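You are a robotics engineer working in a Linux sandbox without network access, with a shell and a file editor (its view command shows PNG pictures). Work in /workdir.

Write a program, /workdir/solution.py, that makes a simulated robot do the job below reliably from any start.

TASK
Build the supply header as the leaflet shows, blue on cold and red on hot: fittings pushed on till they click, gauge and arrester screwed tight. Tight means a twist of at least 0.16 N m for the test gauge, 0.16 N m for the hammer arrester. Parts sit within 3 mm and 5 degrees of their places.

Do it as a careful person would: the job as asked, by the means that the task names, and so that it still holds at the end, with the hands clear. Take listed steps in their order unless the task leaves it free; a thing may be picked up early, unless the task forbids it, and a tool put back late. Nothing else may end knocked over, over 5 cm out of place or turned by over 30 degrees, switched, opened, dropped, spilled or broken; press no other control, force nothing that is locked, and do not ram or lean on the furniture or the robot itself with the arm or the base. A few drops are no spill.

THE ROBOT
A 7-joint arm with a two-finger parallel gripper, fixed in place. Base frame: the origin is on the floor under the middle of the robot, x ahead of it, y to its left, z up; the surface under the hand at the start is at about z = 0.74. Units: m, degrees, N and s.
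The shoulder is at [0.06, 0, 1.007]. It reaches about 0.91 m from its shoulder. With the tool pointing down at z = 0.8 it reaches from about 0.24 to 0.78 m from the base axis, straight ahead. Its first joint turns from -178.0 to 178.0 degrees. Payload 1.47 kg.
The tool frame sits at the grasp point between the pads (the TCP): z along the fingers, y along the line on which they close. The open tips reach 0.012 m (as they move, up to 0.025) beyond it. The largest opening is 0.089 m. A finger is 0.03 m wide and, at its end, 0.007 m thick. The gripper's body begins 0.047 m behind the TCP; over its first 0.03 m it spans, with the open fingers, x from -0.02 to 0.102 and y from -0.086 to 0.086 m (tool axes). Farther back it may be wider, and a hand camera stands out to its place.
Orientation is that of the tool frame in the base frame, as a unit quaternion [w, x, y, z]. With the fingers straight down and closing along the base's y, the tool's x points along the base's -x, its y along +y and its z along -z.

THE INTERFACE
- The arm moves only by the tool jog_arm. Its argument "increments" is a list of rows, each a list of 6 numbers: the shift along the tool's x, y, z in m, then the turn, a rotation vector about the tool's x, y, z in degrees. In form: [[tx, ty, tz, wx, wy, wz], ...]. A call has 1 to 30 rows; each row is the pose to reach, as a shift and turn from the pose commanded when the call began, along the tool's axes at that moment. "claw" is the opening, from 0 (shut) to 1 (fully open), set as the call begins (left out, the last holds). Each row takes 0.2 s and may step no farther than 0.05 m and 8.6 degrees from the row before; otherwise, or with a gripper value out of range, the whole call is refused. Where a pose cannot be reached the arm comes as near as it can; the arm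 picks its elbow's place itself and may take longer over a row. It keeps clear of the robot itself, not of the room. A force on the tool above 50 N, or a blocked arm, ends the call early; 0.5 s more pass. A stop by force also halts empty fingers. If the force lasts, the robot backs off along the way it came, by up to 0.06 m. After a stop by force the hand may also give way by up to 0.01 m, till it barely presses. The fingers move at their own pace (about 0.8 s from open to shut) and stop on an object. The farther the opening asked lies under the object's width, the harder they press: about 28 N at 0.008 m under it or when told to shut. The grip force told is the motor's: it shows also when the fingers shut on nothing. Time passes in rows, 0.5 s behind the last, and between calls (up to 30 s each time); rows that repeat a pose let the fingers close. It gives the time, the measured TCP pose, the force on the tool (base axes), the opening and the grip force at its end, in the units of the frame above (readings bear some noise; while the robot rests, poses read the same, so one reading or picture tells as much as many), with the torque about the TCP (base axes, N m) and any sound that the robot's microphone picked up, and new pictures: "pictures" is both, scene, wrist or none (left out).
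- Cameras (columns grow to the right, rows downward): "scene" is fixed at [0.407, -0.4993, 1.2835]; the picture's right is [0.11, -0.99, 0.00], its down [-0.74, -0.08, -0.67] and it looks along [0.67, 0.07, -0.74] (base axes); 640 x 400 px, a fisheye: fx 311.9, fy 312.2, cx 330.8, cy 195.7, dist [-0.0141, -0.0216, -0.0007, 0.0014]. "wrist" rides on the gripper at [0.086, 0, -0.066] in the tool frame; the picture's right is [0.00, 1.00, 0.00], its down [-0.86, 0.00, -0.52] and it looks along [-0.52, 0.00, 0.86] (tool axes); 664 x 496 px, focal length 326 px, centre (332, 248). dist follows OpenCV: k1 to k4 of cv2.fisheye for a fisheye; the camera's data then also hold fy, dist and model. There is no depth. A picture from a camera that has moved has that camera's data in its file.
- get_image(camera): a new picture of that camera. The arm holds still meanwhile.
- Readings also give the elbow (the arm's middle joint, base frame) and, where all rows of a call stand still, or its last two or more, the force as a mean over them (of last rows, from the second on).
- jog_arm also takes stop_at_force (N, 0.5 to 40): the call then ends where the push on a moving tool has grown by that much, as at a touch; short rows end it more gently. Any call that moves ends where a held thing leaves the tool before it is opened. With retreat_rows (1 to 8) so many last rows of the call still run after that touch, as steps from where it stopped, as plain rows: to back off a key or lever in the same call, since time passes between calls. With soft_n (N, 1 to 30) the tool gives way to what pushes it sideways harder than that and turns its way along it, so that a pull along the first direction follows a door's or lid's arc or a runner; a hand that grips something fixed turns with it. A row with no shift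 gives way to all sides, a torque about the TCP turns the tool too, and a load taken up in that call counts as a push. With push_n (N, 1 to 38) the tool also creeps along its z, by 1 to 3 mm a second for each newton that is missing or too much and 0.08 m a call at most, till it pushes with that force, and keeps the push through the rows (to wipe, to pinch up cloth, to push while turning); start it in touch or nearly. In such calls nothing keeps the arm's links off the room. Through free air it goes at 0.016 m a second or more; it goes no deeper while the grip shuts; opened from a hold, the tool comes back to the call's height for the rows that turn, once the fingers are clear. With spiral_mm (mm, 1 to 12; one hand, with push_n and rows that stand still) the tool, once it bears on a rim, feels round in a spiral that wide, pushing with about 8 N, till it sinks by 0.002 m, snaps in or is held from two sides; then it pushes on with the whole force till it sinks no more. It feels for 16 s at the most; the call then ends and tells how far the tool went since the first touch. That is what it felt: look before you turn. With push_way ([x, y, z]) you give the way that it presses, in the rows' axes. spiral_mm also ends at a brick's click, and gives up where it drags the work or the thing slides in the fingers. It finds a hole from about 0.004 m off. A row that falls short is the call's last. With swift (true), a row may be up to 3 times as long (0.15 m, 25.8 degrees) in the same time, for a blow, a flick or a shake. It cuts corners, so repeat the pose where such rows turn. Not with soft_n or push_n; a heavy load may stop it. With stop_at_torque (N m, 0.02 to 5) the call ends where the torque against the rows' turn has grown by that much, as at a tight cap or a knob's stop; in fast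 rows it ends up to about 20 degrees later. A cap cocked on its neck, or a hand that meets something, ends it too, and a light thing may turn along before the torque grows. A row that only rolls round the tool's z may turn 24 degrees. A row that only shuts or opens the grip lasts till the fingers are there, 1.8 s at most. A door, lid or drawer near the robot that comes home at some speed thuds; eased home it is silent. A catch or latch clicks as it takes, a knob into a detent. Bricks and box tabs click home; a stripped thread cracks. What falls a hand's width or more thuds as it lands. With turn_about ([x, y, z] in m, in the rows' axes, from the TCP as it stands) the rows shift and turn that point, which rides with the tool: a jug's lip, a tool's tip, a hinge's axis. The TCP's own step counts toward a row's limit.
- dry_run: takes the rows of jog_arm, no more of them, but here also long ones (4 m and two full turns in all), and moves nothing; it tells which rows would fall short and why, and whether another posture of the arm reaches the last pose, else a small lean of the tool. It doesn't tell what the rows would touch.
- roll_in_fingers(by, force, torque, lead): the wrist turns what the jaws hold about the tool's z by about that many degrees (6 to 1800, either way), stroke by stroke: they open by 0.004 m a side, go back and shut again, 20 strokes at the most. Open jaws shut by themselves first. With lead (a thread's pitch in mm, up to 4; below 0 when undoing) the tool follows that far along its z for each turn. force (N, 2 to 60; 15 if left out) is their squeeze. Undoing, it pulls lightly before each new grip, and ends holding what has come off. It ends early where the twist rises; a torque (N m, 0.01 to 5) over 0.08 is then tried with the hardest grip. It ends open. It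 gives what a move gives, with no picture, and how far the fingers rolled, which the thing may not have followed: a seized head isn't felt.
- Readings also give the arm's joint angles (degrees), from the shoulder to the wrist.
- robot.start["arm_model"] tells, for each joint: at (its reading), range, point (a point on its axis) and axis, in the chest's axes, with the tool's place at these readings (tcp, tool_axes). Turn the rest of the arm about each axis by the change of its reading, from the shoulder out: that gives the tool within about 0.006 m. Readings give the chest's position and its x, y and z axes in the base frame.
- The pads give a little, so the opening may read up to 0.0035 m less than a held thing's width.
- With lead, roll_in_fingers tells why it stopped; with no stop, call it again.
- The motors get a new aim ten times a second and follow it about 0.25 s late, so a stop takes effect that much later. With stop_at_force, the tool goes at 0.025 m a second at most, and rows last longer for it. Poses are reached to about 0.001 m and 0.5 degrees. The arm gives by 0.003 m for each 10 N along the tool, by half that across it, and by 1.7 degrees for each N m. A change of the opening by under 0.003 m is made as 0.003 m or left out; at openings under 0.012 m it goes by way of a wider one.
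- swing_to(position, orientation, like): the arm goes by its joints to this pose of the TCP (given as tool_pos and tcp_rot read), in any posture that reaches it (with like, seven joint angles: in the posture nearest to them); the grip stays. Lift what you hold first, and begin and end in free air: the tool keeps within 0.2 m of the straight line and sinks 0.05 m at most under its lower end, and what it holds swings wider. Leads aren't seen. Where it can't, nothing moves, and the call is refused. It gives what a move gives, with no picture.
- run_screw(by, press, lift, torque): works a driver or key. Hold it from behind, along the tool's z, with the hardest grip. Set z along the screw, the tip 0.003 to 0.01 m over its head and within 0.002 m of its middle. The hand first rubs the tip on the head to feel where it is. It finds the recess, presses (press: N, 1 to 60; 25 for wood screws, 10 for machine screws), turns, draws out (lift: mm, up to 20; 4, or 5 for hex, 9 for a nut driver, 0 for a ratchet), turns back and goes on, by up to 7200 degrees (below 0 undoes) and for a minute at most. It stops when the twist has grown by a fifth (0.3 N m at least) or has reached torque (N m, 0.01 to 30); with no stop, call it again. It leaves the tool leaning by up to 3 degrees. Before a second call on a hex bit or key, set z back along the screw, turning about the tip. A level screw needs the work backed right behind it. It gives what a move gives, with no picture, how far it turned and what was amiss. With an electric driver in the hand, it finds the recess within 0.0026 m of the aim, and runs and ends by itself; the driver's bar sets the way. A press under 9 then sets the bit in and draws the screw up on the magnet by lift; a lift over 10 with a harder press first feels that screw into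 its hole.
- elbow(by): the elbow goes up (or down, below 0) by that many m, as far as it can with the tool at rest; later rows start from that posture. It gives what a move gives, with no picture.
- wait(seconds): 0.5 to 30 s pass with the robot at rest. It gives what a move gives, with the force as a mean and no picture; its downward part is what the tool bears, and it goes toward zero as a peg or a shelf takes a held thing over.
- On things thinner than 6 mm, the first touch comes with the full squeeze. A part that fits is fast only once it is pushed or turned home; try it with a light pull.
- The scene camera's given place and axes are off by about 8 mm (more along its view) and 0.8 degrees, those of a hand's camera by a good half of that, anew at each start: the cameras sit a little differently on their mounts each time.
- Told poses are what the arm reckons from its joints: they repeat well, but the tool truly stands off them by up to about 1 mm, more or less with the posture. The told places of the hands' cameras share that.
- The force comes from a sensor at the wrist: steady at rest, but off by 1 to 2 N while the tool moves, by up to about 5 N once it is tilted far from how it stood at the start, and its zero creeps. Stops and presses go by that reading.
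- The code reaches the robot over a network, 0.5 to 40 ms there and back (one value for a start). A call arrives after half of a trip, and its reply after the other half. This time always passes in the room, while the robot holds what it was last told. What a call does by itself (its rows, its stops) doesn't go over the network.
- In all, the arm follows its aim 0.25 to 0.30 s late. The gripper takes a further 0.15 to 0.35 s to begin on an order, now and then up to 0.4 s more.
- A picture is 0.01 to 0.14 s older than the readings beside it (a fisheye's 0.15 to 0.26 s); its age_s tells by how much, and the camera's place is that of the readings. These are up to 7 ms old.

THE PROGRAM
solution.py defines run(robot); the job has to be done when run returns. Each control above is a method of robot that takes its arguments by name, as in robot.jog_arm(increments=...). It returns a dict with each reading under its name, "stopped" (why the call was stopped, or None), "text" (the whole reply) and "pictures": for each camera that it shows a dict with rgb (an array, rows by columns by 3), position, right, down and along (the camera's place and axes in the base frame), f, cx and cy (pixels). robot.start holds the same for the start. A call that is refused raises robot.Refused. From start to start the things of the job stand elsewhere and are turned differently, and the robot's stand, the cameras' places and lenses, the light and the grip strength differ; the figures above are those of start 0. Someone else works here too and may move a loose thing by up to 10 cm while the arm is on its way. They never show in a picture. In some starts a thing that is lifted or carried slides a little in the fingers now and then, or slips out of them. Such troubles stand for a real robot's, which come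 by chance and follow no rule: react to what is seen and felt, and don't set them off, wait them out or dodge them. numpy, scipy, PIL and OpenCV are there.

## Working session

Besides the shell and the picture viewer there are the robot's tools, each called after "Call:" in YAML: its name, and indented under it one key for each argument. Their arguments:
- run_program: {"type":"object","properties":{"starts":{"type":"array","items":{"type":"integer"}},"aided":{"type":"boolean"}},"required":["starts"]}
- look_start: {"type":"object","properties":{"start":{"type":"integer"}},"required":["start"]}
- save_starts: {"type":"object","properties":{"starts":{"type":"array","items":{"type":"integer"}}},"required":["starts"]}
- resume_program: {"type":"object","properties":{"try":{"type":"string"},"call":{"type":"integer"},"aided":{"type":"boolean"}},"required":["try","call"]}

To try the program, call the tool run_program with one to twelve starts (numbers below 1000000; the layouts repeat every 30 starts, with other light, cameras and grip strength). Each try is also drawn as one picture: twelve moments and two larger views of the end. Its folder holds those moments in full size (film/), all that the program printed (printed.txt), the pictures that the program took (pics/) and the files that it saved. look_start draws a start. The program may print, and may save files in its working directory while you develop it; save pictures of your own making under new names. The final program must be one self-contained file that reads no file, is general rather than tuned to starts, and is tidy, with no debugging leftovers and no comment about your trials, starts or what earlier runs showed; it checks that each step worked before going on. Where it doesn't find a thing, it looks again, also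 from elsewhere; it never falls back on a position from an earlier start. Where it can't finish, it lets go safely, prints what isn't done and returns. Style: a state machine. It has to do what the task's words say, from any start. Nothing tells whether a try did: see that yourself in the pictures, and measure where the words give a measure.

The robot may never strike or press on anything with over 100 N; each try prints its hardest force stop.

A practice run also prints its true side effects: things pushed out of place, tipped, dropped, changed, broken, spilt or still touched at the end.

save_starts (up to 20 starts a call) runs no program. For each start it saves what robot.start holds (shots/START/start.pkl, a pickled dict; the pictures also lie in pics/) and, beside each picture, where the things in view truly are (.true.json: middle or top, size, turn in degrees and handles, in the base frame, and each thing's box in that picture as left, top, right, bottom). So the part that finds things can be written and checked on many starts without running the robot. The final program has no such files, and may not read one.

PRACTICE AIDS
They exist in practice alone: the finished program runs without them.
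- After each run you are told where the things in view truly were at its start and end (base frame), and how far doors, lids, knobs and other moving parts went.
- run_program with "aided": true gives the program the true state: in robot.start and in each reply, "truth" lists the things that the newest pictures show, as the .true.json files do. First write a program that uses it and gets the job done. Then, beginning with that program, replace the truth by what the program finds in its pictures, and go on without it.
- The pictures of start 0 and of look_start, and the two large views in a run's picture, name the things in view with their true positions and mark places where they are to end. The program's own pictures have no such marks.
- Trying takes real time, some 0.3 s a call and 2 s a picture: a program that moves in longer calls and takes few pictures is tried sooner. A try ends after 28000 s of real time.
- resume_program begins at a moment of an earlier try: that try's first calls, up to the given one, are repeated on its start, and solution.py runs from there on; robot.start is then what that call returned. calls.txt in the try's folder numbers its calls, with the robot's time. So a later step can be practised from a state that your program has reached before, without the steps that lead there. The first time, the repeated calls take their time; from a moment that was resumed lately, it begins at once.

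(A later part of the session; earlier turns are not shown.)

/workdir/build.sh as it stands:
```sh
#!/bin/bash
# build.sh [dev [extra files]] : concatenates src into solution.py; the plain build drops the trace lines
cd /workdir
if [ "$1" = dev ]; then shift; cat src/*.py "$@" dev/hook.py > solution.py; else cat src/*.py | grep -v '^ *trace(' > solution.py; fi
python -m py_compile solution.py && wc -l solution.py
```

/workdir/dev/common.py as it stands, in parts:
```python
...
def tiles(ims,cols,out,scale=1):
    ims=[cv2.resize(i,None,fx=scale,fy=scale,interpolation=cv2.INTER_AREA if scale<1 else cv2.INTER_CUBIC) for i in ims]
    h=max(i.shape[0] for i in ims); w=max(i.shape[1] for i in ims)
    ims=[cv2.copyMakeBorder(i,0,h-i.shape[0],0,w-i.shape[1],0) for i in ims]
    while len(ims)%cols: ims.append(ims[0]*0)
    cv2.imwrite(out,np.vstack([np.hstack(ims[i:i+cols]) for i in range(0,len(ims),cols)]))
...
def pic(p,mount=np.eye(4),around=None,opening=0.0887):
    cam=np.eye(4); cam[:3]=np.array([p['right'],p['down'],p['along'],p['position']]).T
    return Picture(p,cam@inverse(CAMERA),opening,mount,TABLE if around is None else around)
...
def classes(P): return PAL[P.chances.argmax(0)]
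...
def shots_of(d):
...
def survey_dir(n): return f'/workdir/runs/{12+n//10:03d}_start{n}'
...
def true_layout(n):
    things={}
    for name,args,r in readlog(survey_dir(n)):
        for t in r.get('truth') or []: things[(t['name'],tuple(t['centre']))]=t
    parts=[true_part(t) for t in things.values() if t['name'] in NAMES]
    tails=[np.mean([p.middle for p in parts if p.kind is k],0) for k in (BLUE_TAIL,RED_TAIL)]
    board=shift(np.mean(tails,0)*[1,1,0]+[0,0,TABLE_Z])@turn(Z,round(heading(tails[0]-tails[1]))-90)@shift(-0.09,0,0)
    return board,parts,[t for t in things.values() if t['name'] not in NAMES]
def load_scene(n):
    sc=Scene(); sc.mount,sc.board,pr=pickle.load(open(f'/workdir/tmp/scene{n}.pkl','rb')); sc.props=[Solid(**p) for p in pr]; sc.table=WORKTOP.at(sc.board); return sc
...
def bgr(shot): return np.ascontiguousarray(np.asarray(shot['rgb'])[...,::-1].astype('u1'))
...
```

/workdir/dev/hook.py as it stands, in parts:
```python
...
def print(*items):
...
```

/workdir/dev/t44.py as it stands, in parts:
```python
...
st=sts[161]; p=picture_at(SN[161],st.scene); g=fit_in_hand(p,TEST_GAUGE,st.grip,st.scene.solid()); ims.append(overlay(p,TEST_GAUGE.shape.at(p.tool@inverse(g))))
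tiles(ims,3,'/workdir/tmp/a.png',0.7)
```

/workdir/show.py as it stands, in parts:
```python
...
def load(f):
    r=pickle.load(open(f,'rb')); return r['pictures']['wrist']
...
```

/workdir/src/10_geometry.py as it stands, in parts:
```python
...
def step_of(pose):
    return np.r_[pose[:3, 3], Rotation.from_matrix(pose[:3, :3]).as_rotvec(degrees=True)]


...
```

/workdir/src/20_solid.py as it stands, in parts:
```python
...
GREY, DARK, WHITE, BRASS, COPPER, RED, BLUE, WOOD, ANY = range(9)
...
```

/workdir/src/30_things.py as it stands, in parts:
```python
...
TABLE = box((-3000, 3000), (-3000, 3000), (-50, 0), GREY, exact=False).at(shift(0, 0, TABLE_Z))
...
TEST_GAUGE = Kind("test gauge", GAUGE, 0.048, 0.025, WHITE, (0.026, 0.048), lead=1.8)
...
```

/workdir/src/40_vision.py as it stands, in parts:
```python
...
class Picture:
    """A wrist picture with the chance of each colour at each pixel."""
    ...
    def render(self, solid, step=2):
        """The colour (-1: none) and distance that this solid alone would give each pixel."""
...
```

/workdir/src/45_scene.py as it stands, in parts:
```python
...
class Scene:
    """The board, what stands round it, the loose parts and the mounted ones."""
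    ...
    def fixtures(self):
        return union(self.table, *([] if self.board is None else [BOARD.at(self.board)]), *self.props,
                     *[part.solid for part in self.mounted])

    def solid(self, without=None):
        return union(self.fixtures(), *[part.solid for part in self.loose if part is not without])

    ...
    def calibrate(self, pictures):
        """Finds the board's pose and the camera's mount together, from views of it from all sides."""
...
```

```bash
cd /workdir/dev; export OMP_NUM_THREADS=1 OPENBLAS_NUM_THREADS=1; tail -25 mock.py | cut -c1-220; (timeout 560 python mock.py 12 3 0.15 0.1 > ../tmp/m1.txt 2>&1 &) ; timeout 560 python mock.py 5 7 0.15 0.1 > ../tmp/m2.txt 2>&1; tail -5 ../tmp/m1.txt ../tmp/m2.txt | cut -c1-250; grep -h "##" ../tmp/mock12_3.txt ../tmp/mock5_7.txt | cut -c1-120 | tr '\n' ';' | cut -c1-3000; grep -c Traceback ../tmp/mock12_3.txt ../tmp/mock5_7.txt
```

```text
                    if s.fall<0: s.release(True); s.open=0; return s.reply('a held thing left the tool')
            if g<0 and (stop_at_force or g<-0.01): s.tool=shift(0,0,-g)@s.tool; s.gap(); return s.reply('force')
        return s.reply()
    def roll_in_fingers(s,by,lead,torque=None):
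        p=s.held
        if by>0:
            ok=rng.random()>FAIL*2; s.block=0 if ok else 0.007; s.tool=shift(0,0,-0.007*ok)@s.tool; s.gap(); s.release(); s.open+=0.008
            return s.reply('the twist rose to the torque asked' if ok else None,**{'fingers rolled':1400}) if p else 0
        s.on={i:r for i,r in s.on.items() if r[0] is not p}; return s.reply('it came off',**{'fingers rolled':-700})
    def wait(s,seconds): return s.reply()
    def swing_to(s,position,orientation,like):
        s.tool=shift(position); s.tool[:3,:3]=Rotation.from_quat(np.roll(orientation,-1)).as_matrix(); return s.reply()
    def get_image(s,camera):
        C=s.tool@CAMERA; solid=s.sc.solid()+gripper(s.open).at(s.tool)
        if s.held: solid=solid+s.held.solid
        px=grid(np.arange(496),np.arange(664))[:,::-1]; _,piece=solid.cast(place_of(C),unit(np.c_[(px-[331.5,247.5])/326,np.ones(len(px))])@C[:3,:3].T)
        col=np.where(piece<=2,GREY,solid.colour[piece]); rgb=cv2.GaussianBlur(COL[col].reshape(496,664,3),(0,0),0.7)+rng.normal(size=(496,664,3))*2
        return {'pictures':{'wrist':dict(rgb=rgb.clip(0,255).astype('u1'),f=326,cx=332,cy=248,position=place_of(C),right=C[:3,0],down=C[:3,1],along=C[:3,2])}}
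_roll=Robot.roll_in_fingers
def roll(s,by,lead,torque=None): return _roll(s,by,lead,torque) if s.held else s.reply(**{'fingers rolled':1800})
Robot.roll_in_fingers=roll
r=Robot(); t0=time.time()
try: S.run(r)
except Exception: log(traceback.format_exc()); print(traceback.format_exc())
print(n,seed,'on',len(r.on),'clicked',sum(v[1] for v in r.on.values()),'calls',r.calls,'%.0fs'%(time.time()-t0),'drops',open(LOG.name).read().count('>> lands'),[l for l in open(LOG.name) if l.startswith('##')][-1].strip(
## found 16 parts ;## the part has left the fingers ;## 1: the hammer arrester is on ;## the test gauge may not be fast ;## 2: the test gauge is on ;## the part has left the fingers ;## the end cap has fallen off ;## 3: the end cap is on ;## 4: the end cap is on ;## 5: the blue valve is on ;## 6: the blue valve is on ;## 7: the red valve is on ;## 8: the red valve is on ;## 9: the blue tail is on ;## 10: the blue tail is on ;## 11: the red tail is on ;## 12: the red tail is on ;## 13: the end cap is on ;## the end cap didn't go on ;## found 16 parts ;## the hammer arrester didn't go on ;## 1: the hammer arrester is on ;## 2: the test gauge is on ;## 3: the end cap is on ;## the end cap didn't go on ;## 4: the end cap is on ;## 5: the blue valve is on ;## 6: the blue valve is on ;## 7: the red valve is on ;## 8: the red valve is on ;## 9: the blue tail is on ;## 10: the blue tail is on ;## 11: the red tail is on ;## the red tail didn't go on ;## 12: the red tail is on ;## 13: the end cap is on ;## 14: the end cap is on ;## 15: the end cap is on ;## 16: the end cap is on ;## the header is built ;
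../tmp/mock12_3.txt:0
../tmp/mock5_7.txt:0tail: option used in invalid context -- 5
```

```bash
cd /workdir; pkill -f mock.py; ./build.sh; awk 'length>120' solution.py; grep -n "trace\|TODO\|start [0-9]" solution.py; python -m pyflakes solution.py 2>&1 | head; cp solution.py tmp/solution_final_b.py; rm -rf tmp/src_final_b; cp -r src tmp/src_final_b; diff tmp/solution_final_a.py solution.py | grep -c '^[<>]'; free -m
```

```text
1861 solution.py
python3.13: No module named pyflakes
84
               total        used        free      shared  buff/cache   available
Mem:            3984         355        3379          13         471        3629
Swap:              0           0           0
```

Call:
run_program:
  starts: [110,111,112,113,114,115,116,117,118,119]
  aided: false

```text
start 110: the program ran to its end; ended at 1450 s after 818 calls; force stops 0; side effects: none; picture: runs/031_start110/film.png
truly, at the start (base frame, m): blue shut-off valve middle [0.636, 0.411, 0.751], turned -40.0 degrees; blue pipe tail middle [0.7, 0.34, 0.785], turned -90.0 degrees; brass end cap middle [0.515, 0.18, 0.754], turned -53.0 degrees; blue shut-off valve middle [0.472, 0.308, 0.751], turned -114.0 degrees; blue pipe tail middle [0.7, 0.29, 0.785], turned -90.0 degrees; brass end cap middle [0.53, 0.429, 0.754], turned 131.0 degrees; brass end cap middle [0.537, 0.239, 0.754], turned 85.0 degrees; test gauge middle [0.693, 0.183, 0.764], turned -84.0 degrees; red shut-off valve middle [0.762, -0.149, 0.751], turned 108.0 degrees; red pipe tail middle [0.7, -0.36, 0.785], turned -90.0 degrees; brass end cap middle [0.545, -0.223, 0.754], turned -45.0 degrees; red shut-off valve middle [0.524, -0.344, 0.751], turned 19.0 degrees; red pipe tail middle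 [0.7, -0.31, 0.785], turned -90.0 degrees; brass end cap middle [0.481, -0.018, 0.754], turned -91.0 degrees; brass end cap middle [0.445, -0.105, 0.754], turned 103.0 degrees; hammer arrester middle [0.785, -0.022, 0.754], turned 95.0 degrees
truly, at the end (base frame, m): blue shut-off valve middle [0.643, 0.03, 0.833], turned -90.0 degrees; blue pipe tail middle [0.65, 0.03, 0.884], turned -123.0 degrees; brass end cap middle [0.57, 0.025, 0.816], turned -143.0 degrees; blue shut-off valve middle [0.643, 0.105, 0.833], turned -91.0 degrees; blue pipe tail middle [0.65, 0.105, 0.884], turned -106.0 degrees; brass end cap middle [0.57, -0.05, 0.918], turned 102.0 degrees; brass end cap middle [0.65, 0.105, 0.918], turned 82.0 degrees; test gauge middle [0.65, -0.13, 0.826], turned -109.0 degrees; red shut-off valve middle [0.563, -0.125, 0.833], turned -88.0 degrees; red pipe tail middle [0.57, -0.05, 0.884], turned -67.0 degrees; brass end cap middle [0.57, -0.125, 0.918], turned -37.0 degrees; red shut-off valve middle [0.563, -0.05, 0.833], turned -89.0 degrees; red pipe tail middle [0.57, -0.125, 0.884], turned -70.0 degrees; brass end cap middle [0.65, -0.045, 0.816], turned -52.0 degrees; brass end cap middle [0.65, 0.03, 0.918], turned 134.0 degrees; hammer arrester middle [0.57, 0.11, 0.853], turned 178.0 degrees
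found 16 parts
1: the hammer arrester is on
2: the test gauge is on
3: the end cap is on
4: the end cap is on
5: the blue valve is on
6: the blue valve is on
7: the red valve is on
8: the red valve is on
9: the blue tail is on
10: the blue tail is on
11: the red tail is on
12: the red tail is on
13: the end cap is on
14: the end cap is on
15: the end cap is on
16: the end cap is on
the header is built

start 111: the program ran to its end; ended at 1659 s after 940 calls; force stops 0; side effects: none; picture: runs/031_start111/film.png
truly, at the start (base frame, m): blue shut-off valve middle [0.493, 0.082, 0.751], turned 3.0 degrees; brass end cap middle [0.45, 0.145, 0.754], turned -6.0 degrees; blue shut-off valve middle [0.724, 0.218, 0.751], turned 134.0 degrees; blue pipe tail middle [0.7, 0.44, 0.785], turned -90.0 degrees; brass end cap middle [0.603, 0.489, 0.754], turned 30.0 degrees; brass end cap middle [0.455, 0.198, 0.754], turned 54.0 degrees; test gauge middle [0.747, 0.36, 0.764], turned -156.0 degrees; red shut-off valve middle [0.557, -0.095, 0.751], turned 174.0 degrees; red pipe tail middle [0.7, -0.21, 0.785], turned -90.0 degrees; brass end cap middle [0.614, -0.11, 0.754], turned 3.0 degrees; red shut-off valve middle [0.504, -0.258, 0.751], turned 55.0 degrees; red pipe tail middle [0.7, -0.16, 0.785], turned -90.0 degrees; brass end cap middle [0.38, -0.111, 0.754], turned 177.0 degrees; brass end cap middle [0.773, -0.251, 0.754], turned -13.0 degrees; hammer arrester middle [0.749, 0.098, 0.754], turned -46.0 degrees
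truly, at the end (base frame, m): blue shut-off valve middle [0.643, 0.18, 0.833], turned -91.0 degrees; blue pipe tail middle [0.65, 0.18, 0.884], turned -106.0 degrees; brass end cap middle [0.65, 0.105, 0.816], turned -40.0 degrees; blue shut-off valve middle [0.643, 0.255, 0.833], turned -90.0 degrees; blue pipe tail middle [0.65, 0.255, 0.884], turned -98.0 degrees; brass end cap middle [0.65, 0.255, 0.918], turned 14.0 degrees; brass end cap middle [0.57, 0.175, 0.816], turned 1.0 degrees; test gauge middle [0.65, 0.02, 0.826], turned -125.0 degrees; red shut-off valve middle [0.563, 0.025, 0.833], turned -91.0 degrees; red pipe tail middle [0.57, 0.1, 0.884], turned -71.0 degrees; brass end cap middle [0.65, 0.18, 0.918], turned 28.0 degrees; red shut-off valve middle [0.563, 0.1, 0.833], turned -90.0 degrees; red pipe tail middle [0.57, 0.025, 0.884], turned -82.0 degrees; brass end cap middle [0.57, 0.025, 0.918], turned -157.0 degrees; brass end cap middle [0.57, 0.1, 0.918], turned 25.0 degrees; hammer arrester middle [0.57, 0.26, 0.853], turned 16.0 degrees
found 16 parts
the part has left the fingers
1: the hammer arrester is on
2: the test gauge is on
3: the end cap is on
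4: the end cap is on
5: the blue valve is on
6: the blue valve is on
the part has left the fingers
7: the red valve is on
8: the red valve is on
9: the blue tail is on
10: the blue tail is on
11: the red tail is on
12: the red tail is on
13: the end cap is on
14: the end cap is on
15: the end cap is on
16: the end cap is on
the header is built

start 112: the program ran to its end; ended at 2048 s after 1179 calls; force stops 0; side effects: none; picture: runs/031_start112/film.png
truly, at the start (base frame, m): blue shut-off valve middle [0.554, 0.285, 0.751], turned -7.0 degrees; blue pipe tail middle [0.7, 0.34, 0.785], turned -90.0 degrees; brass end cap middle [0.727, 0.062, 0.754], turned 92.0 degrees; blue shut-off valve middle [0.767, 0.382, 0.751], turned -71.0 degrees; blue pipe tail middle [0.7, 0.29, 0.785], turned -90.0 degrees; brass end cap middle [0.612, 0.322, 0.754], turned 121.0 degrees; brass end cap middle [0.497, 0.058, 0.754], turned 23.0 degrees; test gauge middle [0.504, 0.163, 0.764], turned -164.0 degrees; red shut-off valve middle [0.47, 0.0, 0.751], turned 90.0 degrees; red pipe tail middle [0.7, -0.36, 0.785], turned -90.0 degrees; brass end cap middle [0.783, -0.418, 0.754], turned 19.0 degrees; red shut-off valve middle [0.439, -0.128, 0.751], turned 127.0 degrees; red pipe tail middle [0.7, -0.31, 0.785], turned -90.0 degrees; brass end cap middle [0.734, -0.048, 0.754], turned 167.0 degrees; brass end cap middle [0.431, -0.264, 0.754], turned -116.0 degrees; hammer arrester middle [0.691, -0.467, 0.754], turned 27.0 degrees
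truly, at the end (base frame, m): blue shut-off valve middle [0.643, 0.105, 0.833], turned -90.0 degrees; blue pipe tail middle [0.65, 0.03, 0.884], turned -120.0 degrees; brass end cap middle [0.65, 0.105, 0.918], turned 112.0 degrees; blue shut-off valve middle [0.643, 0.03, 0.833], turned -90.0 degrees; blue pipe tail middle [0.65, 0.105, 0.884], turned -87.0 degrees; brass end cap middle [0.65, 0.03, 0.918], turned 102.0 degrees; brass end cap middle [0.57, 0.025, 0.816], turned 113.0 degrees; test gauge middle [0.65, -0.13, 0.826], turned -175.0 degrees; red shut-off valve middle [0.563, -0.05, 0.833], turned -89.0 degrees; red pipe tail middle [0.57, -0.05, 0.884], turned -59.0 degrees; brass end cap middle [0.57, -0.05, 0.918], turned 97.0 degrees; red shut-off valve middle [0.563, -0.125, 0.833], turned -88.0 degrees; red pipe tail middle [0.57, -0.125, 0.884], turned -75.0 degrees; brass end cap middle [0.65, -0.045, 0.816], turned 137.0 degrees; brass end cap middle [0.57, -0.125, 0.918], turned 142.0 degrees; hammer arrester middle [0.57, 0.11, 0.853], turned -25.0 degrees
found 16 parts
1: the hammer arrester is on
2: the test gauge is on
3: the end cap is on
the part has left the fingers
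4: the end cap is on
the part has left the fingers
5: the blue valve is on
stopped in row 11: the held thing left the tool; the commanded pose is now the measured one
the part has left the fingers
6: the blue valve is on
7: the red valve is on
8: the red valve is on
9: the blue tail is on
10: the blue tail is on
11: the red tail is on
12: the red tail is on
13: the end cap is on
14: the end cap is on
the part has left the fingers
15: the end cap is on
16: the end cap is on
the header is built

start 113: the program ran to its end; ended at 1570 s after 855 calls; force stops 0; side effects: none; picture: runs/031_start113/film.png
truly, at the start (base frame, m): blue shut-off valve middle [0.625, 0.414, 0.751], turned 90.0 degrees; blue pipe tail middle [0.7, 0.34, 0.785], turned -90.0 degrees; brass end cap middle [0.74, 0.135, 0.754], turned 56.0 degrees; blue shut-off valve middle [0.447, 0.337, 0.751], turned -87.0 degrees; blue pipe tail middle [0.7, 0.29, 0.785], turned -90.0 degrees; brass end cap middle [0.49, 0.056, 0.754], turned -80.0 degrees; brass end cap middle [0.526, 0.345, 0.754], turned 140.0 degrees; test gauge middle [0.478, 0.138, 0.764], turned -79.0 degrees; red shut-off valve middle [0.81, -0.329, 0.751], turned -85.0 degrees; red pipe tail middle [0.7, -0.36, 0.785], turned -90.0 degrees; brass end cap middle [0.549, -0.289, 0.754], turned -86.0 degrees; red shut-off valve middle [0.56, -0.36, 0.751], turned -149.0 degrees; red pipe tail middle [0.7, -0.31, 0.785], turned -90.0 degrees; brass end cap middle [0.474, -0.237, 0.754], turned -160.0 degrees; brass end cap middle [0.505, -0.153, 0.754], turned 153.0 degrees; hammer arrester middle [0.477, -0.353, 0.754], turned 153.0 degrees
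truly, at the end (base frame, m): blue shut-off valve middle [0.643, 0.105, 0.833], turned -90.0 degrees; blue pipe tail middle [0.65, 0.03, 0.884], turned -123.0 degrees; brass end cap middle [0.65, 0.105, 0.918], turned 84.0 degrees; blue shut-off valve middle [0.643, 0.03, 0.833], turned -89.0 degrees; blue pipe tail middle [0.65, 0.105, 0.884], turned -98.0 degrees; brass end cap middle [0.57, 0.025, 0.816], turned -151.0 degrees; brass end cap middle [0.57, -0.05, 0.918], turned 111.0 degrees; test gauge middle [0.65, -0.13, 0.826], turned -97.0 degrees; red shut-off valve middle [0.563, -0.05, 0.833], turned -89.0 degrees; red pipe tail middle [0.57, -0.05, 0.884], turned -57.0 degrees; brass end cap middle [0.57, -0.125, 0.918], turned -73.0 degrees; red shut-off valve middle [0.563, -0.125, 0.833], turned -89.0 degrees; red pipe tail middle [0.57, -0.125, 0.884], turned -70.0 degrees; brass end cap middle [0.65, 0.03, 0.918], turned -133.0 degrees; brass end cap middle [0.65, -0.045, 0.816], turned 165.0 degrees; hammer arrester middle [0.57, 0.11, 0.853], turned -173.0 degrees
found 16 parts
1: the hammer arrester is on
2: the test gauge is on
3: the end cap is on
4: the end cap is on
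5: the blue valve is on
6: the blue valve is on
7: the red valve is on
the red valve is not as it was
stopped in row 1: the held thing left the tool; the commanded pose is now the measured one
8: the red valve is on
9: the blue tail is on
10: the blue tail is on
11: the red tail is on
12: the red tail is on
13: the end cap is on
14: the end cap is on
15: the end cap is on
16: the end cap is on
the header is built

start 114: the program ran to its end; ended at 1928 s after 1192 calls; force stops 0; side effects: none; picture: runs/031_start114/film.png
truly, at the start (base frame, m): blue shut-off valve middle [0.724, 0.111, 0.751], turned -170.0 degrees; blue shut-off valve middle [0.516, 0.228, 0.771], turned 112.0 degrees; brass end cap middle [0.711, 0.256, 0.754], turned 84.0 degrees; test gauge middle [0.777, 0.328, 0.764], turned 4.0 degrees; red shut-off valve middle [0.802, -0.176, 0.751], turned -49.0 degrees; red pipe tail middle [0.7, -0.21, 0.785], turned -90.0 degrees; brass end cap middle [0.499, 0.081, 0.754], turned -7.0 degrees; red shut-off valve middle [0.647, -0.33, 0.751], turned -141.0 degrees; red pipe tail middle [0.7, -0.16, 0.785], turned -90.0 degrees; brass end cap middle [0.494, -0.165, 0.754], turned -24.0 degrees; brass end cap middle [0.56, -0.151, 0.754], turned -81.0 degrees; hammer arrester middle [0.459, -0.083, 0.754], turned -56.0 degrees
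truly, at the end (base frame, m): blue shut-off valve middle [0.724, 0.111, 0.751], turned -170.0 degrees; blue pipe tail middle [0.7, 0.49, 0.785], turned -90.0 degrees; blue shut-off valve middle [0.395, 0.223, 0.771], turned 121.0 degrees; blue pipe tail middle [0.7, 0.44, 0.785], turned -90.0 degrees; brass end cap middle [0.538, 0.438, 0.754], turned -124.0 degrees; brass end cap middle [0.411, 0.359, 0.754], turned 121.0 degrees; test gauge middle [0.351, 0.479, 0.764], turned 11.0 degrees; red shut-off valve middle [0.802, -0.176, 0.751], turned -49.0 degrees; red pipe tail middle [0.7, -0.21, 0.785], turned -90.0 degrees; brass end cap middle [0.499, 0.081, 0.754], turned -7.0 degrees; red shut-off valve middle [0.647, -0.33, 0.751], turned -141.0 degrees; red pipe tail middle [0.7, -0.16, 0.785], turned -90.0 degrees; brass end cap middle [0.494, -0.165, 0.754], turned -24.0 degrees; brass end cap middle [0.56, -0.151, 0.754], turned -81.0 degrees; hammer arrester middle [0.57, 0.26, 0.853], turned -26.0 degrees
the leaflet or a rack doesn't show clearly
the leaflet or a rack doesn't show clearly
the leaflet or a rack doesn't show clearly
found 15 parts
1: the hammer arrester is on
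the test gauge or a part near it has been moved
no test gauge is within reach
no test gauge is within reach
no test gauge is within reach
no test gauge is within reach
not mounted: test gauge, end cap, end cap, blue valve, blue valve, red valve, red valve, blue tail, blue tail, red tail, red tail, end cap, end cap, end cap, end cap

start 115: the program ran to its end; ended at 1476 s after 823 calls; force stops 0; side effects: none; picture: runs/031_start115/film.png
truly, at the start (base frame, m): blue shut-off valve middle [0.787, 0.144, 0.751], turned 93.0 degrees; blue pipe tail middle [0.7, 0.34, 0.785], turned -90.0 degrees; brass end cap middle [0.605, 0.276, 0.754], turned 113.0 degrees; blue shut-off valve middle [0.38, 0.19, 0.751], turned 40.0 degrees; blue pipe tail middle [0.7, 0.29, 0.785], turned -90.0 degrees; brass end cap middle [0.626, 0.465, 0.754], turned 133.0 degrees; brass end cap middle [0.605, 0.351, 0.754], turned 160.0 degrees; test gauge middle [0.517, 0.348, 0.764], turned 159.0 degrees; red shut-off valve middle [0.789, -0.169, 0.751], turned 122.0 degrees; red pipe tail middle [0.7, -0.36, 0.785], turned -90.0 degrees; brass end cap middle [0.484, 0.073, 0.754], turned 40.0 degrees; red shut-off valve middle [0.589, -0.425, 0.751], turned -145.0 degrees; red pipe tail middle [0.7, -0.31, 0.785], turned -90.0 degrees; brass end cap middle [0.479, -0.332, 0.754], turned -47.0 degrees; brass end cap middle [0.795, -0.271, 0.754], turned 121.0 degrees; hammer arrester middle [0.582, -0.26, 0.754], turned -96.0 degrees
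truly, at the end (base frame, m): blue shut-off valve middle [0.643, 0.105, 0.833], turned -90.0 degrees; blue pipe tail middle [0.65, 0.03, 0.884], turned -110.0 degrees; brass end cap middle [0.57, 0.025, 0.816], turned 150.0 degrees; blue shut-off valve middle [0.643, 0.03, 0.833], turned -90.0 degrees; blue pipe tail middle [0.65, 0.105, 0.884], turned -97.0 degrees; brass end cap middle [0.57, -0.05, 0.918], turned 92.0 degrees; brass end cap middle [0.65, 0.105, 0.918], turned 153.0 degrees; test gauge middle [0.65, -0.13, 0.826], turned 138.0 degrees; red shut-off valve middle [0.563, -0.125, 0.833], turned -90.0 degrees; red pipe tail middle [0.57, -0.05, 0.884], turned -66.0 degrees; brass end cap middle [0.65, -0.045, 0.816], turned 67.0 degrees; red shut-off valve middle [0.563, -0.05, 0.833], turned -90.0 degrees; red pipe tail middle [0.57, -0.125, 0.884], turned -70.0 degrees; brass end cap middle [0.57, -0.125, 0.918], turned -28.0 degrees; brass end cap middle [0.65, 0.03, 0.918], turned 148.0 degrees; hammer arrester middle [0.57, 0.11, 0.853], turned -35.0 degrees
found 16 parts
1: the hammer arrester is on
2: the test gauge is on
3: the end cap is on
4: the end cap is on
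5: the blue valve is on
6: the blue valve is on
7: the red valve is on
8: the red valve is on
9: the blue tail is on
10: the blue tail is on
11: the red tail is on
12: the red tail is on
13: the end cap is on
14: the end cap is on
15: the end cap is on
16: the end cap is on
the header is built

start 116: the program ran to its end; ended at 1647 s after 931 calls; force stops 0; side effects: none; picture: runs/031_start116/film.png
truly, at the start (base frame, m): blue shut-off valve middle [0.85, 0.329, 0.751], turned -108.0 degrees; blue pipe tail middle [0.7, 0.34, 0.785], turned -90.0 degrees; brass end cap middle [0.773, 0.173, 0.754], turned 108.0 degrees; blue shut-off valve middle [0.472, 0.075, 0.751], turned -135.0 degrees; blue pipe tail middle [0.7, 0.29, 0.785], turned -90.0 degrees; brass end cap middle [0.487, 0.22, 0.754], turned 80.0 degrees; brass end cap middle [0.511, 0.438, 0.754], turned 142.0 degrees; test gauge middle [0.736, 0.088, 0.764], turned 43.0 degrees; red shut-off valve middle [0.598, -0.283, 0.751], turned 71.0 degrees; red pipe tail middle [0.7, -0.36, 0.785], turned -90.0 degrees; brass end cap middle [0.745, -0.154, 0.754], turned 14.0 degrees; red shut-off valve middle [0.504, -0.258, 0.751], turned -143.0 degrees; red pipe tail middle [0.7, -0.31, 0.785], turned -90.0 degrees; brass end cap middle [0.39, -0.252, 0.754], turned -15.0 degrees; brass end cap middle [0.539, -0.432, 0.754], turned 141.0 degrees; hammer arrester middle [0.471, -0.079, 0.754], turned 177.0 degrees
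truly, at the end (base frame, m): blue shut-off valve middle [0.643, 0.03, 0.833], turned -90.0 degrees; blue pipe tail middle [0.65, 0.03, 0.884], turned -179.0 degrees; brass end cap middle [0.65, 0.105, 0.918], turned 120.0 degrees; blue shut-off valve middle [0.643, 0.105, 0.833], turned -90.0 degrees; blue pipe tail middle [0.65, 0.105, 0.884], turned -107.0 degrees; brass end cap middle [0.57, 0.025, 0.816], turned 56.0 degrees; brass end cap middle [0.57, -0.05, 0.918], turned 112.0 degrees; test gauge middle [0.65, -0.13, 0.826], turned 69.0 degrees; red shut-off valve middle [0.563, -0.05, 0.833], turned -91.0 degrees; red pipe tail middle [0.57, -0.05, 0.884], turned -74.0 degrees; brass end cap middle [0.65, -0.045, 0.816], turned -17.0 degrees; red shut-off valve middle [0.563, -0.125, 0.833], turned -90.0 degrees; red pipe tail middle [0.57, -0.125, 0.884], turned -77.0 degrees; brass end cap middle [0.65, 0.03, 0.918], turned 15.0 degrees; brass end cap middle [0.57, -0.125, 0.918], turned 163.0 degrees; hammer arrester middle [0.57, 0.11, 0.853], turned -173.0 degrees
found 16 parts
1: the hammer arrester is on
2: the test gauge is on
3: the end cap is on
4: the end cap is on
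5: the blue valve is on
6: the blue valve is on
7: the red valve is on
the red valve is not as it was
8: the red valve is on
9: the blue tail is on
the part has left the fingers
10: the blue tail is on
11: the red tail is on
12: the red tail is on
13: the end cap is on
14: the end cap is on
15: the end cap is on
16: the end cap is on
the header is built

start 117: the program ran to its end; ended at 1869 s after 1066 calls; force stops 0; side effects: none; picture: runs/031_start117/film.png
truly, at the start (base frame, m): blue shut-off valve middle [0.75, 0.136, 0.751], turned 17.0 degrees; blue pipe tail middle [0.7, 0.34, 0.785], turned -90.0 degrees; brass end cap middle [0.661, 0.182, 0.754], turned 136.0 degrees; blue shut-off valve middle [0.496, 0.293, 0.751], turned -48.0 degrees; blue pipe tail middle [0.7, 0.29, 0.785], turned -90.0 degrees; brass end cap middle [0.484, 0.197, 0.754], turned -108.0 degrees; brass end cap middle [0.438, 0.103, 0.754], turned 42.0 degrees; test gauge middle [0.559, 0.198, 0.764], turned -113.0 degrees; red shut-off valve middle [0.786, -0.346, 0.751], turned -126.0 degrees; red pipe tail middle [0.7, -0.36, 0.785], turned -90.0 degrees; brass end cap middle [0.73, 0.011, 0.754], turned 127.0 degrees; red shut-off valve middle [0.824, -0.22, 0.751], turned 56.0 degrees; red pipe tail middle [0.7, -0.31, 0.785], turned -90.0 degrees; brass end cap middle [0.759, -0.039, 0.754], turned 13.0 degrees; brass end cap middle [0.533, -0.238, 0.754], turned -136.0 degrees; hammer arrester middle [0.576, -0.43, 0.754], turned 41.0 degrees
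truly, at the end (base frame, m): blue shut-off valve middle [0.643, 0.105, 0.833], turned -91.0 degrees; blue pipe tail middle [0.65, 0.03, 0.884], turned -119.0 degrees; brass end cap middle [0.65, 0.105, 0.918], turned 129.0 degrees; blue shut-off valve middle [0.643, 0.03, 0.833], turned -89.0 degrees; blue pipe tail middle [0.65, 0.105, 0.884], turned -106.0 degrees; brass end cap middle [0.57, -0.05, 0.918], turned -120.0 degrees; brass end cap middle [0.57, 0.025, 0.816], turned 11.0 degrees; test gauge middle [0.65, -0.13, 0.826], turned -88.0 degrees; red shut-off valve middle [0.563, -0.05, 0.833], turned -90.0 degrees; red pipe tail middle [0.57, -0.05, 0.884], turned -56.0 degrees; brass end cap middle [0.65, -0.045, 0.816], turned 121.0 degrees; red shut-off valve middle [0.563, -0.125, 0.833], turned -89.0 degrees; red pipe tail middle [0.57, -0.125, 0.884], turned -94.0 degrees; brass end cap middle [0.65, 0.03, 0.918], turned 11.0 degrees; brass end cap middle [0.57, -0.125, 0.918], turned -127.0 degrees; hammer arrester middle [0.57, 0.11, 0.853], turned 38.0 degrees
found 16 parts
1: the hammer arrester is on
2: the test gauge is on
3: the end cap is on
4: the end cap is on
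5: the blue valve is on
stopped in row 4: the held thing left the tool; the commanded pose is now the measured one
the part has left the fingers
6: the blue valve is on
stopped in row 3: the held thing left the tool; the commanded pose is now the measured one
7: the red valve is on
8: the red valve is on
9: the blue tail is on
10: the blue tail is on
11: the red tail is on
12: the red tail is on
the jaws didn't close squarely on the end cap
13: the end cap is on
14: the end cap is on
15: the end cap is on
16: the end cap is on
the header is built

start 118: the program ran to its end; ended at 1532 s after 846 calls; force stops 0; side effects: none; picture: runs/031_start118/film.png
truly, at the start (base frame, m): blue shut-off valve middle [0.735, 0.26, 0.751], turned -78.0 degrees; blue pipe tail middle [0.7, 0.54, 0.785], turned -90.0 degrees; brass end cap middle [0.762, 0.464, 0.754], turned 32.0 degrees; blue shut-off valve middle [0.443, 0.47, 0.751], turned 15.0 degrees; blue pipe tail middle [0.7, 0.49, 0.785], turned -90.0 degrees; brass end cap middle [0.738, 0.348, 0.754], turned 81.0 degrees; brass end cap middle [0.44, 0.336, 0.754], turned 176.0 degrees; test gauge middle [0.593, 0.557, 0.764], turned -120.0 degrees; red shut-off valve middle [0.741, 0.059, 0.751], turned -89.0 degrees; red pipe tail middle [0.7, -0.16, 0.785], turned -90.0 degrees; brass end cap middle [0.389, -0.032, 0.754], turned 54.0 degrees; red shut-off valve middle [0.445, 0.02, 0.751], turned 170.0 degrees; red pipe tail middle [0.7, -0.11, 0.785], turned -90.0 degrees; brass end cap middle [0.496, 0.119, 0.754], turned 1.0 degrees; brass end cap middle [0.703, -0.259, 0.754], turned -5.0 degrees; hammer arrester middle [0.765, -0.04, 0.754], turned -10.0 degrees
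truly, at the end (base frame, m): blue shut-off valve middle [0.643, 0.305, 0.833], turned -89.0 degrees; blue pipe tail middle [0.65, 0.23, 0.884], turned -122.0 degrees; brass end cap middle [0.65, 0.23, 0.918], turned 123.0 degrees; blue shut-off valve middle [0.643, 0.23, 0.833], turned -91.0 degrees; blue pipe tail middle [0.65, 0.305, 0.884], turned -92.0 degrees; brass end cap middle [0.65, 0.305, 0.918], turned 54.0 degrees; brass end cap middle [0.57, 0.225, 0.816], turned 158.0 degrees; test gauge middle [0.65, 0.07, 0.826], turned -143.0 degrees; red shut-off valve middle [0.563, 0.15, 0.833], turned -92.0 degrees; red pipe tail middle [0.57, 0.15, 0.884], turned -67.0 degrees; brass end cap middle [0.57, 0.075, 0.918], turned 67.0 degrees; red shut-off valve middle [0.563, 0.075, 0.833], turned -89.0 degrees; red pipe tail middle [0.57, 0.075, 0.884], turned -84.0 degrees; brass end cap middle [0.65, 0.155, 0.816], turned 16.0 degrees; brass end cap middle [0.57, 0.15, 0.918], turned 33.0 degrees; hammer arrester middle [0.57, 0.31, 0.853], turned -158.0 degrees
found 16 parts
1: the hammer arrester is on
2: the test gauge is on
3: the end cap is on
4: the end cap is on
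5: the blue valve is on
6: the blue valve is on
7: the red valve is on
8: the red valve is on
9: the blue tail is on
10: the blue tail is on
11: the red tail is on
12: the red tail is on
13: the end cap is on
14: the end cap is on
15: the end cap is on
16: the end cap is on
the header is built

start 119: the program ran to its end; ended at 1923 s after 1095 calls; force stops 1, the hardest at 50 N; side effects: none; picture: runs/031_start119/film.png
truly, at the start (base frame, m): blue shut-off valve middle [0.469, 0.296, 0.751], turned 40.0 degrees; blue pipe tail middle [0.7, 0.44, 0.785], turned -90.0 degrees; brass end cap middle [0.711, 0.165, 0.754], turned -167.0 degrees; blue shut-off valve middle [0.485, 0.17, 0.751], turned 148.0 degrees; blue pipe tail middle [0.7, 0.39, 0.785], turned -90.0 degrees; brass end cap middle [0.781, 0.165, 0.754], turned -148.0 degrees; brass end cap middle [0.769, 0.227, 0.754], turned 143.0 degrees; test gauge middle [0.63, 0.319, 0.764], turned 103.0 degrees; red shut-off valve middle [0.493, -0.011, 0.751], turned 14.0 degrees; red pipe tail middle [0.7, -0.26, 0.785], turned -90.0 degrees; brass end cap middle [0.62, -0.149, 0.754], turned -87.0 degrees; red shut-off valve middle [0.76, -0.097, 0.751], turned -160.0 degrees; red pipe tail middle [0.7, -0.21, 0.785], turned -90.0 degrees; brass end cap middle [0.502, -0.197, 0.754], turned -10.0 degrees; brass end cap middle [0.72, -0.009, 0.754], turned -86.0 degrees; hammer arrester middle [0.772, 0.076, 0.754], turned 149.0 degrees
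truly, at the end (base frame, m): blue shut-off valve middle [0.643, 0.13, 0.833], turned -90.0 degrees; blue pipe tail middle [0.65, 0.13, 0.884], turned -111.0 degrees; brass end cap middle [0.57, 0.05, 0.918], turned -169.0 degrees; blue shut-off valve middle [0.643, 0.205, 0.833], turned -91.0 degrees; blue pipe tail middle [0.65, 0.205, 0.884], turned -116.0 degrees; brass end cap middle [0.57, 0.125, 0.816], turned -141.0 degrees; brass end cap middle [0.65, 0.205, 0.918], turned 119.0 degrees; test gauge middle [0.65, -0.03, 0.826], turned 104.0 degrees; red shut-off valve middle [0.563, -0.025, 0.833], turned -91.0 degrees; red pipe tail middle [0.57, 0.05, 0.884], turned -74.0 degrees; brass end cap middle [0.65, 0.13, 0.918], turned -61.0 degrees; red shut-off valve middle [0.563, 0.05, 0.833], turned -89.0 degrees; red pipe tail middle [0.57, -0.025, 0.884], turned -86.0 degrees; brass end cap middle [0.57, -0.025, 0.918], turned 5.0 degrees; brass end cap middle [0.65, 0.055, 0.816], turned -76.0 degrees; hammer arrester middle [0.57, 0.21, 0.853], turned 141.0 degrees
found 16 parts
stopped in row 17: the force on the tool changed by as much as was asked; the commanded pose now lies on the row's line, as far along as the tool got
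the part has left the fingers
1: the hammer arrester is on
2: the test gauge is on
3: the end cap is on
4: the end cap is on
stopped in row 6: the force on the tool passed its limit at 50 N (the readings are from after the stop); the commanded pose is now the measured one
the part has left the fingers
5: the blue valve is on
6: the blue valve is on
stopped in row 4: the held thing left the tool; the commanded pose is now the measured one
7: the red valve is on
8: the red valve is on
9: the blue tail is on
10: the blue tail is on
11: the red tail is on
12: the red tail is on
13: the end cap is on
14: the end cap is on
15: the end cap is on
16: the end cap is on
the header is built
```

```bash
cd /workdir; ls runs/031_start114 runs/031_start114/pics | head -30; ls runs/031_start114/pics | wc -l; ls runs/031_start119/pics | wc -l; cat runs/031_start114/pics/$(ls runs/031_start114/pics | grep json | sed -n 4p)
```

```text
runs/031_start114:
calls.txt
film
film.png
pics
printed.txt
solution.py

runs/031_start114/pics:
000_scene.json
000_scene.png
000_wrist.json
000_wrist.png
004_wrist.json
004_wrist.png
009_wrist.json
009_wrist.png
013_wrist.json
013_wrist.png
018_wrist.json
018_wrist.png
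023_wrist.json
023_wrist.png
027_wrist.json
027_wrist.png
035_wrist.json
035_wrist.png
040_wrist.json
040_wrist.png
045_wrist.json
494
238
{"position": [0.5201, -0.3854, 1.1803], "right": [-0.6459, -0.7635, 0.0067], "down": [-0.7634, 0.6459, 0.0058], "along": [-0.0088, -0.0013, -1.0], "f": 326.5, "cx": 332.0, "cy": 248.0, "age_s": 0.117}
```

```bash
cd /workdir/dev; export OMP_NUM_THREADS=1 OPENBLAS_NUM_THREADS=1; cat >> common.py <<'EOF'
def saved(d):
    """call -> shot, from the pictures that a plain try leaves"""
    out={}
    for f in sorted(glob.glob(f'/workdir/runs/{d}/pics/*_wrist.json')):
        out[int(f.split('/')[-1].split('_')[0])]=lambda f=f:{**json.load(open(f)),'rgb':cv2.imread(f[:-4]+'png')[...,::-1].copy()}
    return dict(sorted(out.items()))
EOF
cat > t47.py <<'EOF'
from common import *
SV=saved(sys.argv[1]); ids=list(SV); print(ids[:60]); ims=[]
for c in map(int,sys.argv[2:]):
    s=SV[c](); p=pic(s); a=bgr(s); cv2.putText(a,str(c),(3,24),0,0.9,(0,255,0),2); ims+= [a,classes(p)]
tiles(ims,4,'/workdir/tmp/a.png',0.55)
EOF
python t47.py 031_start114 4 13 18 23 35 40
```

```text
[0, 4, 9, 13, 18, 23, 27, 35, 40, 45, 49, 57, 62, 66, 71, 76, 80, 88, 93, 98, 102, 110, 114, 119, 123, 128, 132, 137, 141, 146, 150, 157, 162, 166, 170, 175, 177, 184, 188, 193, 197, 204, 209, 212, 216, 223, 228, 231, 235, 244, 257, 271, 281, 295, 308, 322, 334, 357, 368, 381]
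```

View /workdir/tmp/a.png

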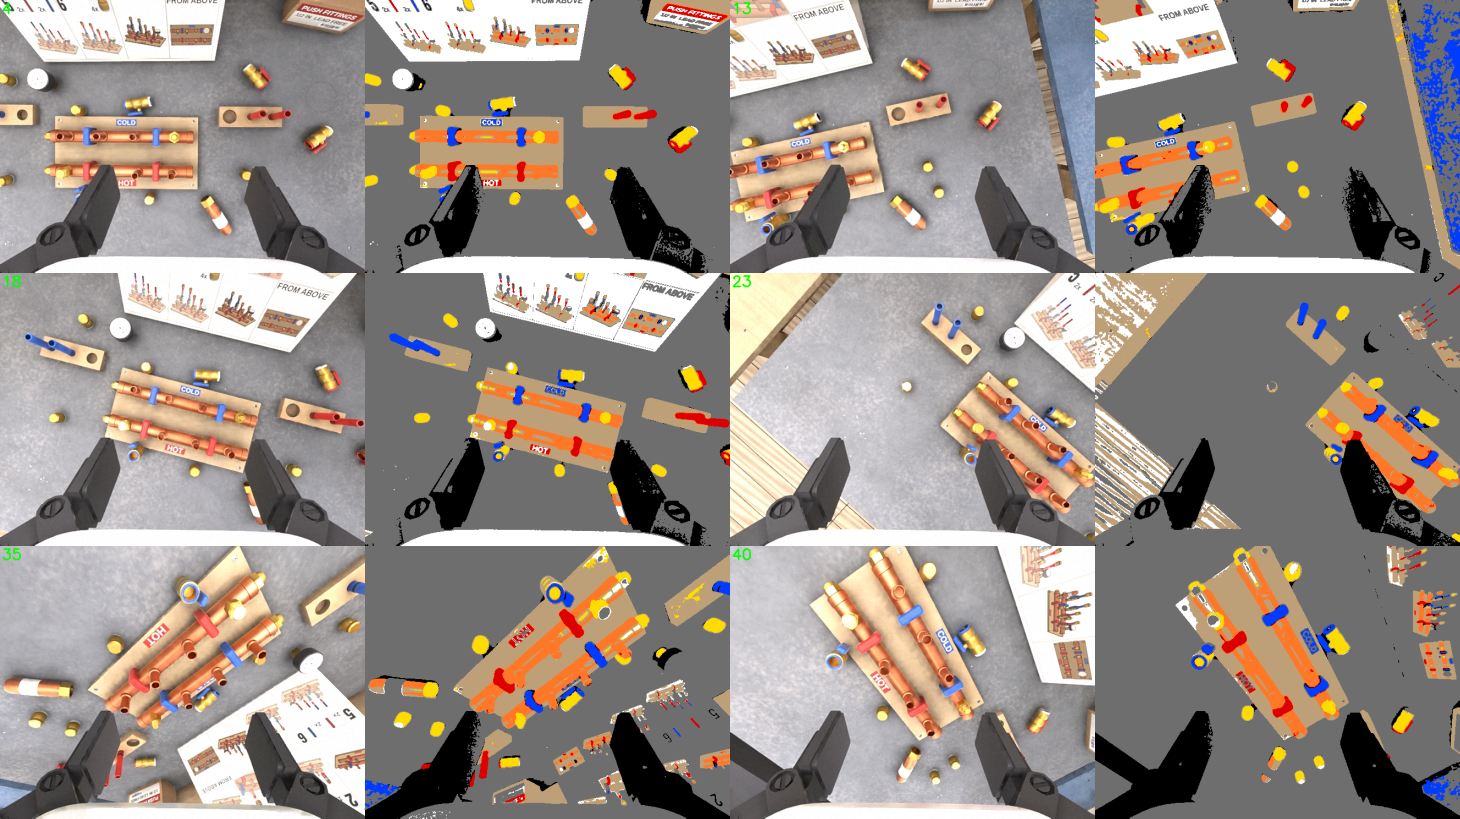

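```bash
cd /workdir/dev; export OMP_NUM_THREADS=1 OPENBLAS_NUM_THREADS=1; cat > t48.py <<'EOF'
from common import *
import os
def level(s):
    p=pic(s); rgb=np.asarray(s['rgb']).astype('f4'); logs=np.log(rgb+4); on=p.render(TABLE+p.gripper,8)[0]==GREY
    sm=logs[on&(np.ptp(logs,axis=2)<0.35)&(logs.max(2)>3.5)]
    return int(np.exp(np.median(sm,axis=0)).max()-4)
out=[]
for d in sorted(glob.glob('/workdir/runs/0[23][017]_start1[01]?')):
    SV=saved(d.split('/')[-1])
    if len(SV)<5: continue
    ids=list(SV)[1:]; lv=[level(SV[c]()) for c in ids[::max(1,len(ids)//14)]]; print(d[-12:],sorted(lv))
for n in range(30):
    sh=shots_of(survey_dir(n)); lv=[level(s[0]) for s in sh[:10:2]]; out.append((n,min(lv),max(lv)))
print(out)
EOF
python t48.py
```

```text
030_start102 [96, 100, 110, 113, 114, 116, 116, 116, 117, 118, 118, 119, 121, 121, 123, 124, 134]
031_start110 [96, 97, 97, 97, 102, 102, 107, 109, 110, 111, 111, 111, 113, 114, 116, 117, 124]
031_start111 [121, 126, 128, 132, 132, 138, 139, 142, 145, 146, 147, 149, 149, 156, 159]
031_start112 [92, 95, 98, 104, 105, 106, 107, 107, 109, 111, 111, 113, 117, 117, 118, 123]
031_start113 [84, 84, 94, 102, 105, 106, 106, 107, 107, 107, 107, 114, 117, 117, 127]
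031_start114 [153, 159, 167, 170, 176, 176, 176, 178, 181, 183, 184, 192, 199, 205, 251]
031_start115 [92, 96, 97, 105, 105, 109, 111, 113, 114, 114, 117, 119, 119, 121, 121, 121, 124]
031_start116 [77, 86, 86, 88, 92, 92, 92, 94, 95, 97, 97, 98, 98, 105, 107, 107]
031_start117 [97, 98, 98, 100, 106, 107, 107, 110, 111, 111, 113, 116, 116, 117, 119, 128]
031_start118 [96, 100, 107, 113, 116, 117, 118, 118, 119, 121, 121, 121, 128, 128, 128, 130, 135]
031_start119 [98, 107, 109, 111, 114, 114, 121, 121, 123, 123, 124, 128, 134, 134, 134]
[(0, 96, 116), (1, 105, 135), (2, 128, 144), (3, 94, 118), (4, 114, 137), (5, 90, 124), (6, 124, 142), (7, 114, 142), (8, 90, 117), (9, 102, 121), (10, 95, 110), (11, 107, 161), (12, 96, 131), (13, 105, 131), (14, 104, 132), (15, 117, 155), (16, 86, 98), (17, 98, 105), (18, 111, 128), (19, 94, 116), (20, 104, 139), (21, 88, 105), (22, 117, 132), (23, 109, 127), (24, 98, 121), (25, 98, 121), (26, 100, 121), (27, 111, 135), (28, 88, 124), (29, 104, 118)]
```

```bash
cd /workdir/dev; export OMP_NUM_THREADS=1 OPENBLAS_NUM_THREADS=1; cat > t49.py <<'EOF'
from common import *
SV=saved('031_start114'); board,parts,oth=true_layout(24); ref=load_scene(24)
sc=Scene(); sc.board=ref.board; sc.table=ref.table
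ids=[9,13,18,23,27,35,40,45,49]
print(sc.calibrate([pic(SV[c](),sc.mount,sc.fixtures()) for c in ids[1:4]+ids[5:]]),step_of(sc.mount))
sc.props=ref.props; sc.loose=parts
pickle.dump((sc.mount,sc.board,[vars(p) for p in sc.props]),open('/workdir/tmp/scene114.pkl','wb'))
g=[p for p in parts if p.kind is TEST_GAUGE][0]
for c in ids+[244,257,271,281]:
    s=SV[c](); p=pic(s,sc.mount,sc.solid()); rgb=s['rgb'].astype('f4').max(2); lab=p.render(sc.solid()+p.gripper,1)[0]
    er=lambda m:cv2.erode(m.astype('u1'),np.ones((5,5)))>0
    face=er((p.render(g.solid,1)[0]==WHITE)&(lab==WHITE)); leaf=er((p.render(sc.props[0],1)[0]==ANY)&(p.render(p.gripper,1)[0]<0))
    q=lambda m,qs:np.percentile(rgb[m],qs).astype(int).tolist() if m.sum()>20 else None
    print(c,'table',q(er(lab==GREY),[2,25,50,75,90,98]),'face',q(face,[10,50,90]),'leaflet',q(leaf,[25,50,90]),'white',q(er(lab==WHITE)&~face,[10,50,90]))
print('normal starts')
for n in (2,11,15,16):
  sc=load_scene(n); sc.loose=true_layout(n)[1]; g=[p for p in sc.loose if p.kind is TEST_GAUGE][0]
  for s in shots_of(survey_dir(n))[2:8:2]:
    p=Picture(*s[:3],sc.mount,sc.solid()); rgb=p.rgb.astype('f4').max(2); lab=p.render(sc.solid()+p.gripper,1)[0]
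    face=er((p.render(g.solid,1)[0]==WHITE)&(lab==WHITE)); leaf=er((p.render(sc.props[0],1)[0]==ANY)&(p.render(p.gripper,1)[0]<0))
    print(n,'table',q(er(lab==GREY),[2,25,50,75,90,98]),'face',q(face,[10,50,90]),'leaflet',q(leaf,[25,50,90]),'white',q(er(lab==WHITE)&~face,[10,50,90]))
EOF
python t49.py
```

```text
True [ 0.0004  0.0017 -0.0122 -0.2707 -0.3696 -0.4575]
9 table [96, 137, 150, 172, 182, 203] face None leaflet [254, 255, 255] white [237, 255, 255]
13 table [97, 139, 152, 167, 185, 196] face None leaflet [223, 254, 255] white [253, 255, 255]
18 table [102, 147, 164, 189, 201, 214] face [252, 255, 255] leaflet [242, 255, 255] white [253, 255, 255]
23 table [131, 164, 189, 202, 212, 225] face [253, 255, 255] leaflet [251, 255, 255] white None
27 table [148, 180, 194, 204, 213, 226] face None leaflet None white None
35 table [119, 161, 178, 191, 199, 211] face [253, 255, 255] leaflet [252, 255, 255] white [251, 255, 255]
40 table [124, 162, 189, 207, 214, 226] face None leaflet [224, 255, 255] white [253, 255, 255]
45 table [115, 155, 169, 191, 202, 213] face [253, 255, 255] leaflet [249, 255, 255] white [254, 255, 255]
49 table [118, 162, 190, 199, 205, 216] face [253, 255, 255] leaflet [237, 255, 255] white None
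244 table [95, 146, 159, 170, 187, 203] face [253, 255, 255] leaflet [254, 255, 255] white None
257 table [60, 179, 204, 221, 229, 243] face None leaflet None white None
271 table [53, 179, 195, 208, 218, 237] face None leaflet None white [223, 255, 255]
281 table [45, 167, 180, 192, 201, 218] face None leaflet None white None
normal starts
2 table [80, 114, 130, 145, 152, 162] face None leaflet [179, 228, 240] white [194, 239, 255]
2 table [83, 101, 118, 133, 140, 149] face [206, 236, 240] leaflet None white None
2 table [85, 112, 138, 145, 151, 158] face None leaflet [171, 213, 225] white [216, 240, 251]
11 table [68, 93, 107, 118, 125, 137] face [177, 243, 250] leaflet [163, 192, 203] white [178, 227, 235]
11 table [89, 118, 122, 128, 135, 144] face None leaflet None white None
11 table [75, 96, 111, 120, 125, 134] face [202, 255, 255] leaflet [161, 206, 218] white [227, 241, 255]
15 table [70, 107, 116, 136, 147, 157] face [203, 250, 255] leaflet [160, 205, 214] white [229, 243, 251]
15 table [91, 116, 134, 144, 151, 160] face [205, 251, 255] leaflet [177, 206, 225] white None
15 table [82, 112, 123, 132, 139, 147] face [204, 249, 255] leaflet [170, 216, 232] white [128, 223, 237]
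16 table [50, 78, 86, 104, 113, 124] face None leaflet [130, 173, 181] white None
16 table [61, 83, 97, 106, 113, 122] face [181, 236, 241] leaflet [140, 167, 174] white [210, 228, 237]
16 table [62, 82, 90, 99, 103, 111] face None leaflet [137, 182, 190] white [189, 209, 225]
```

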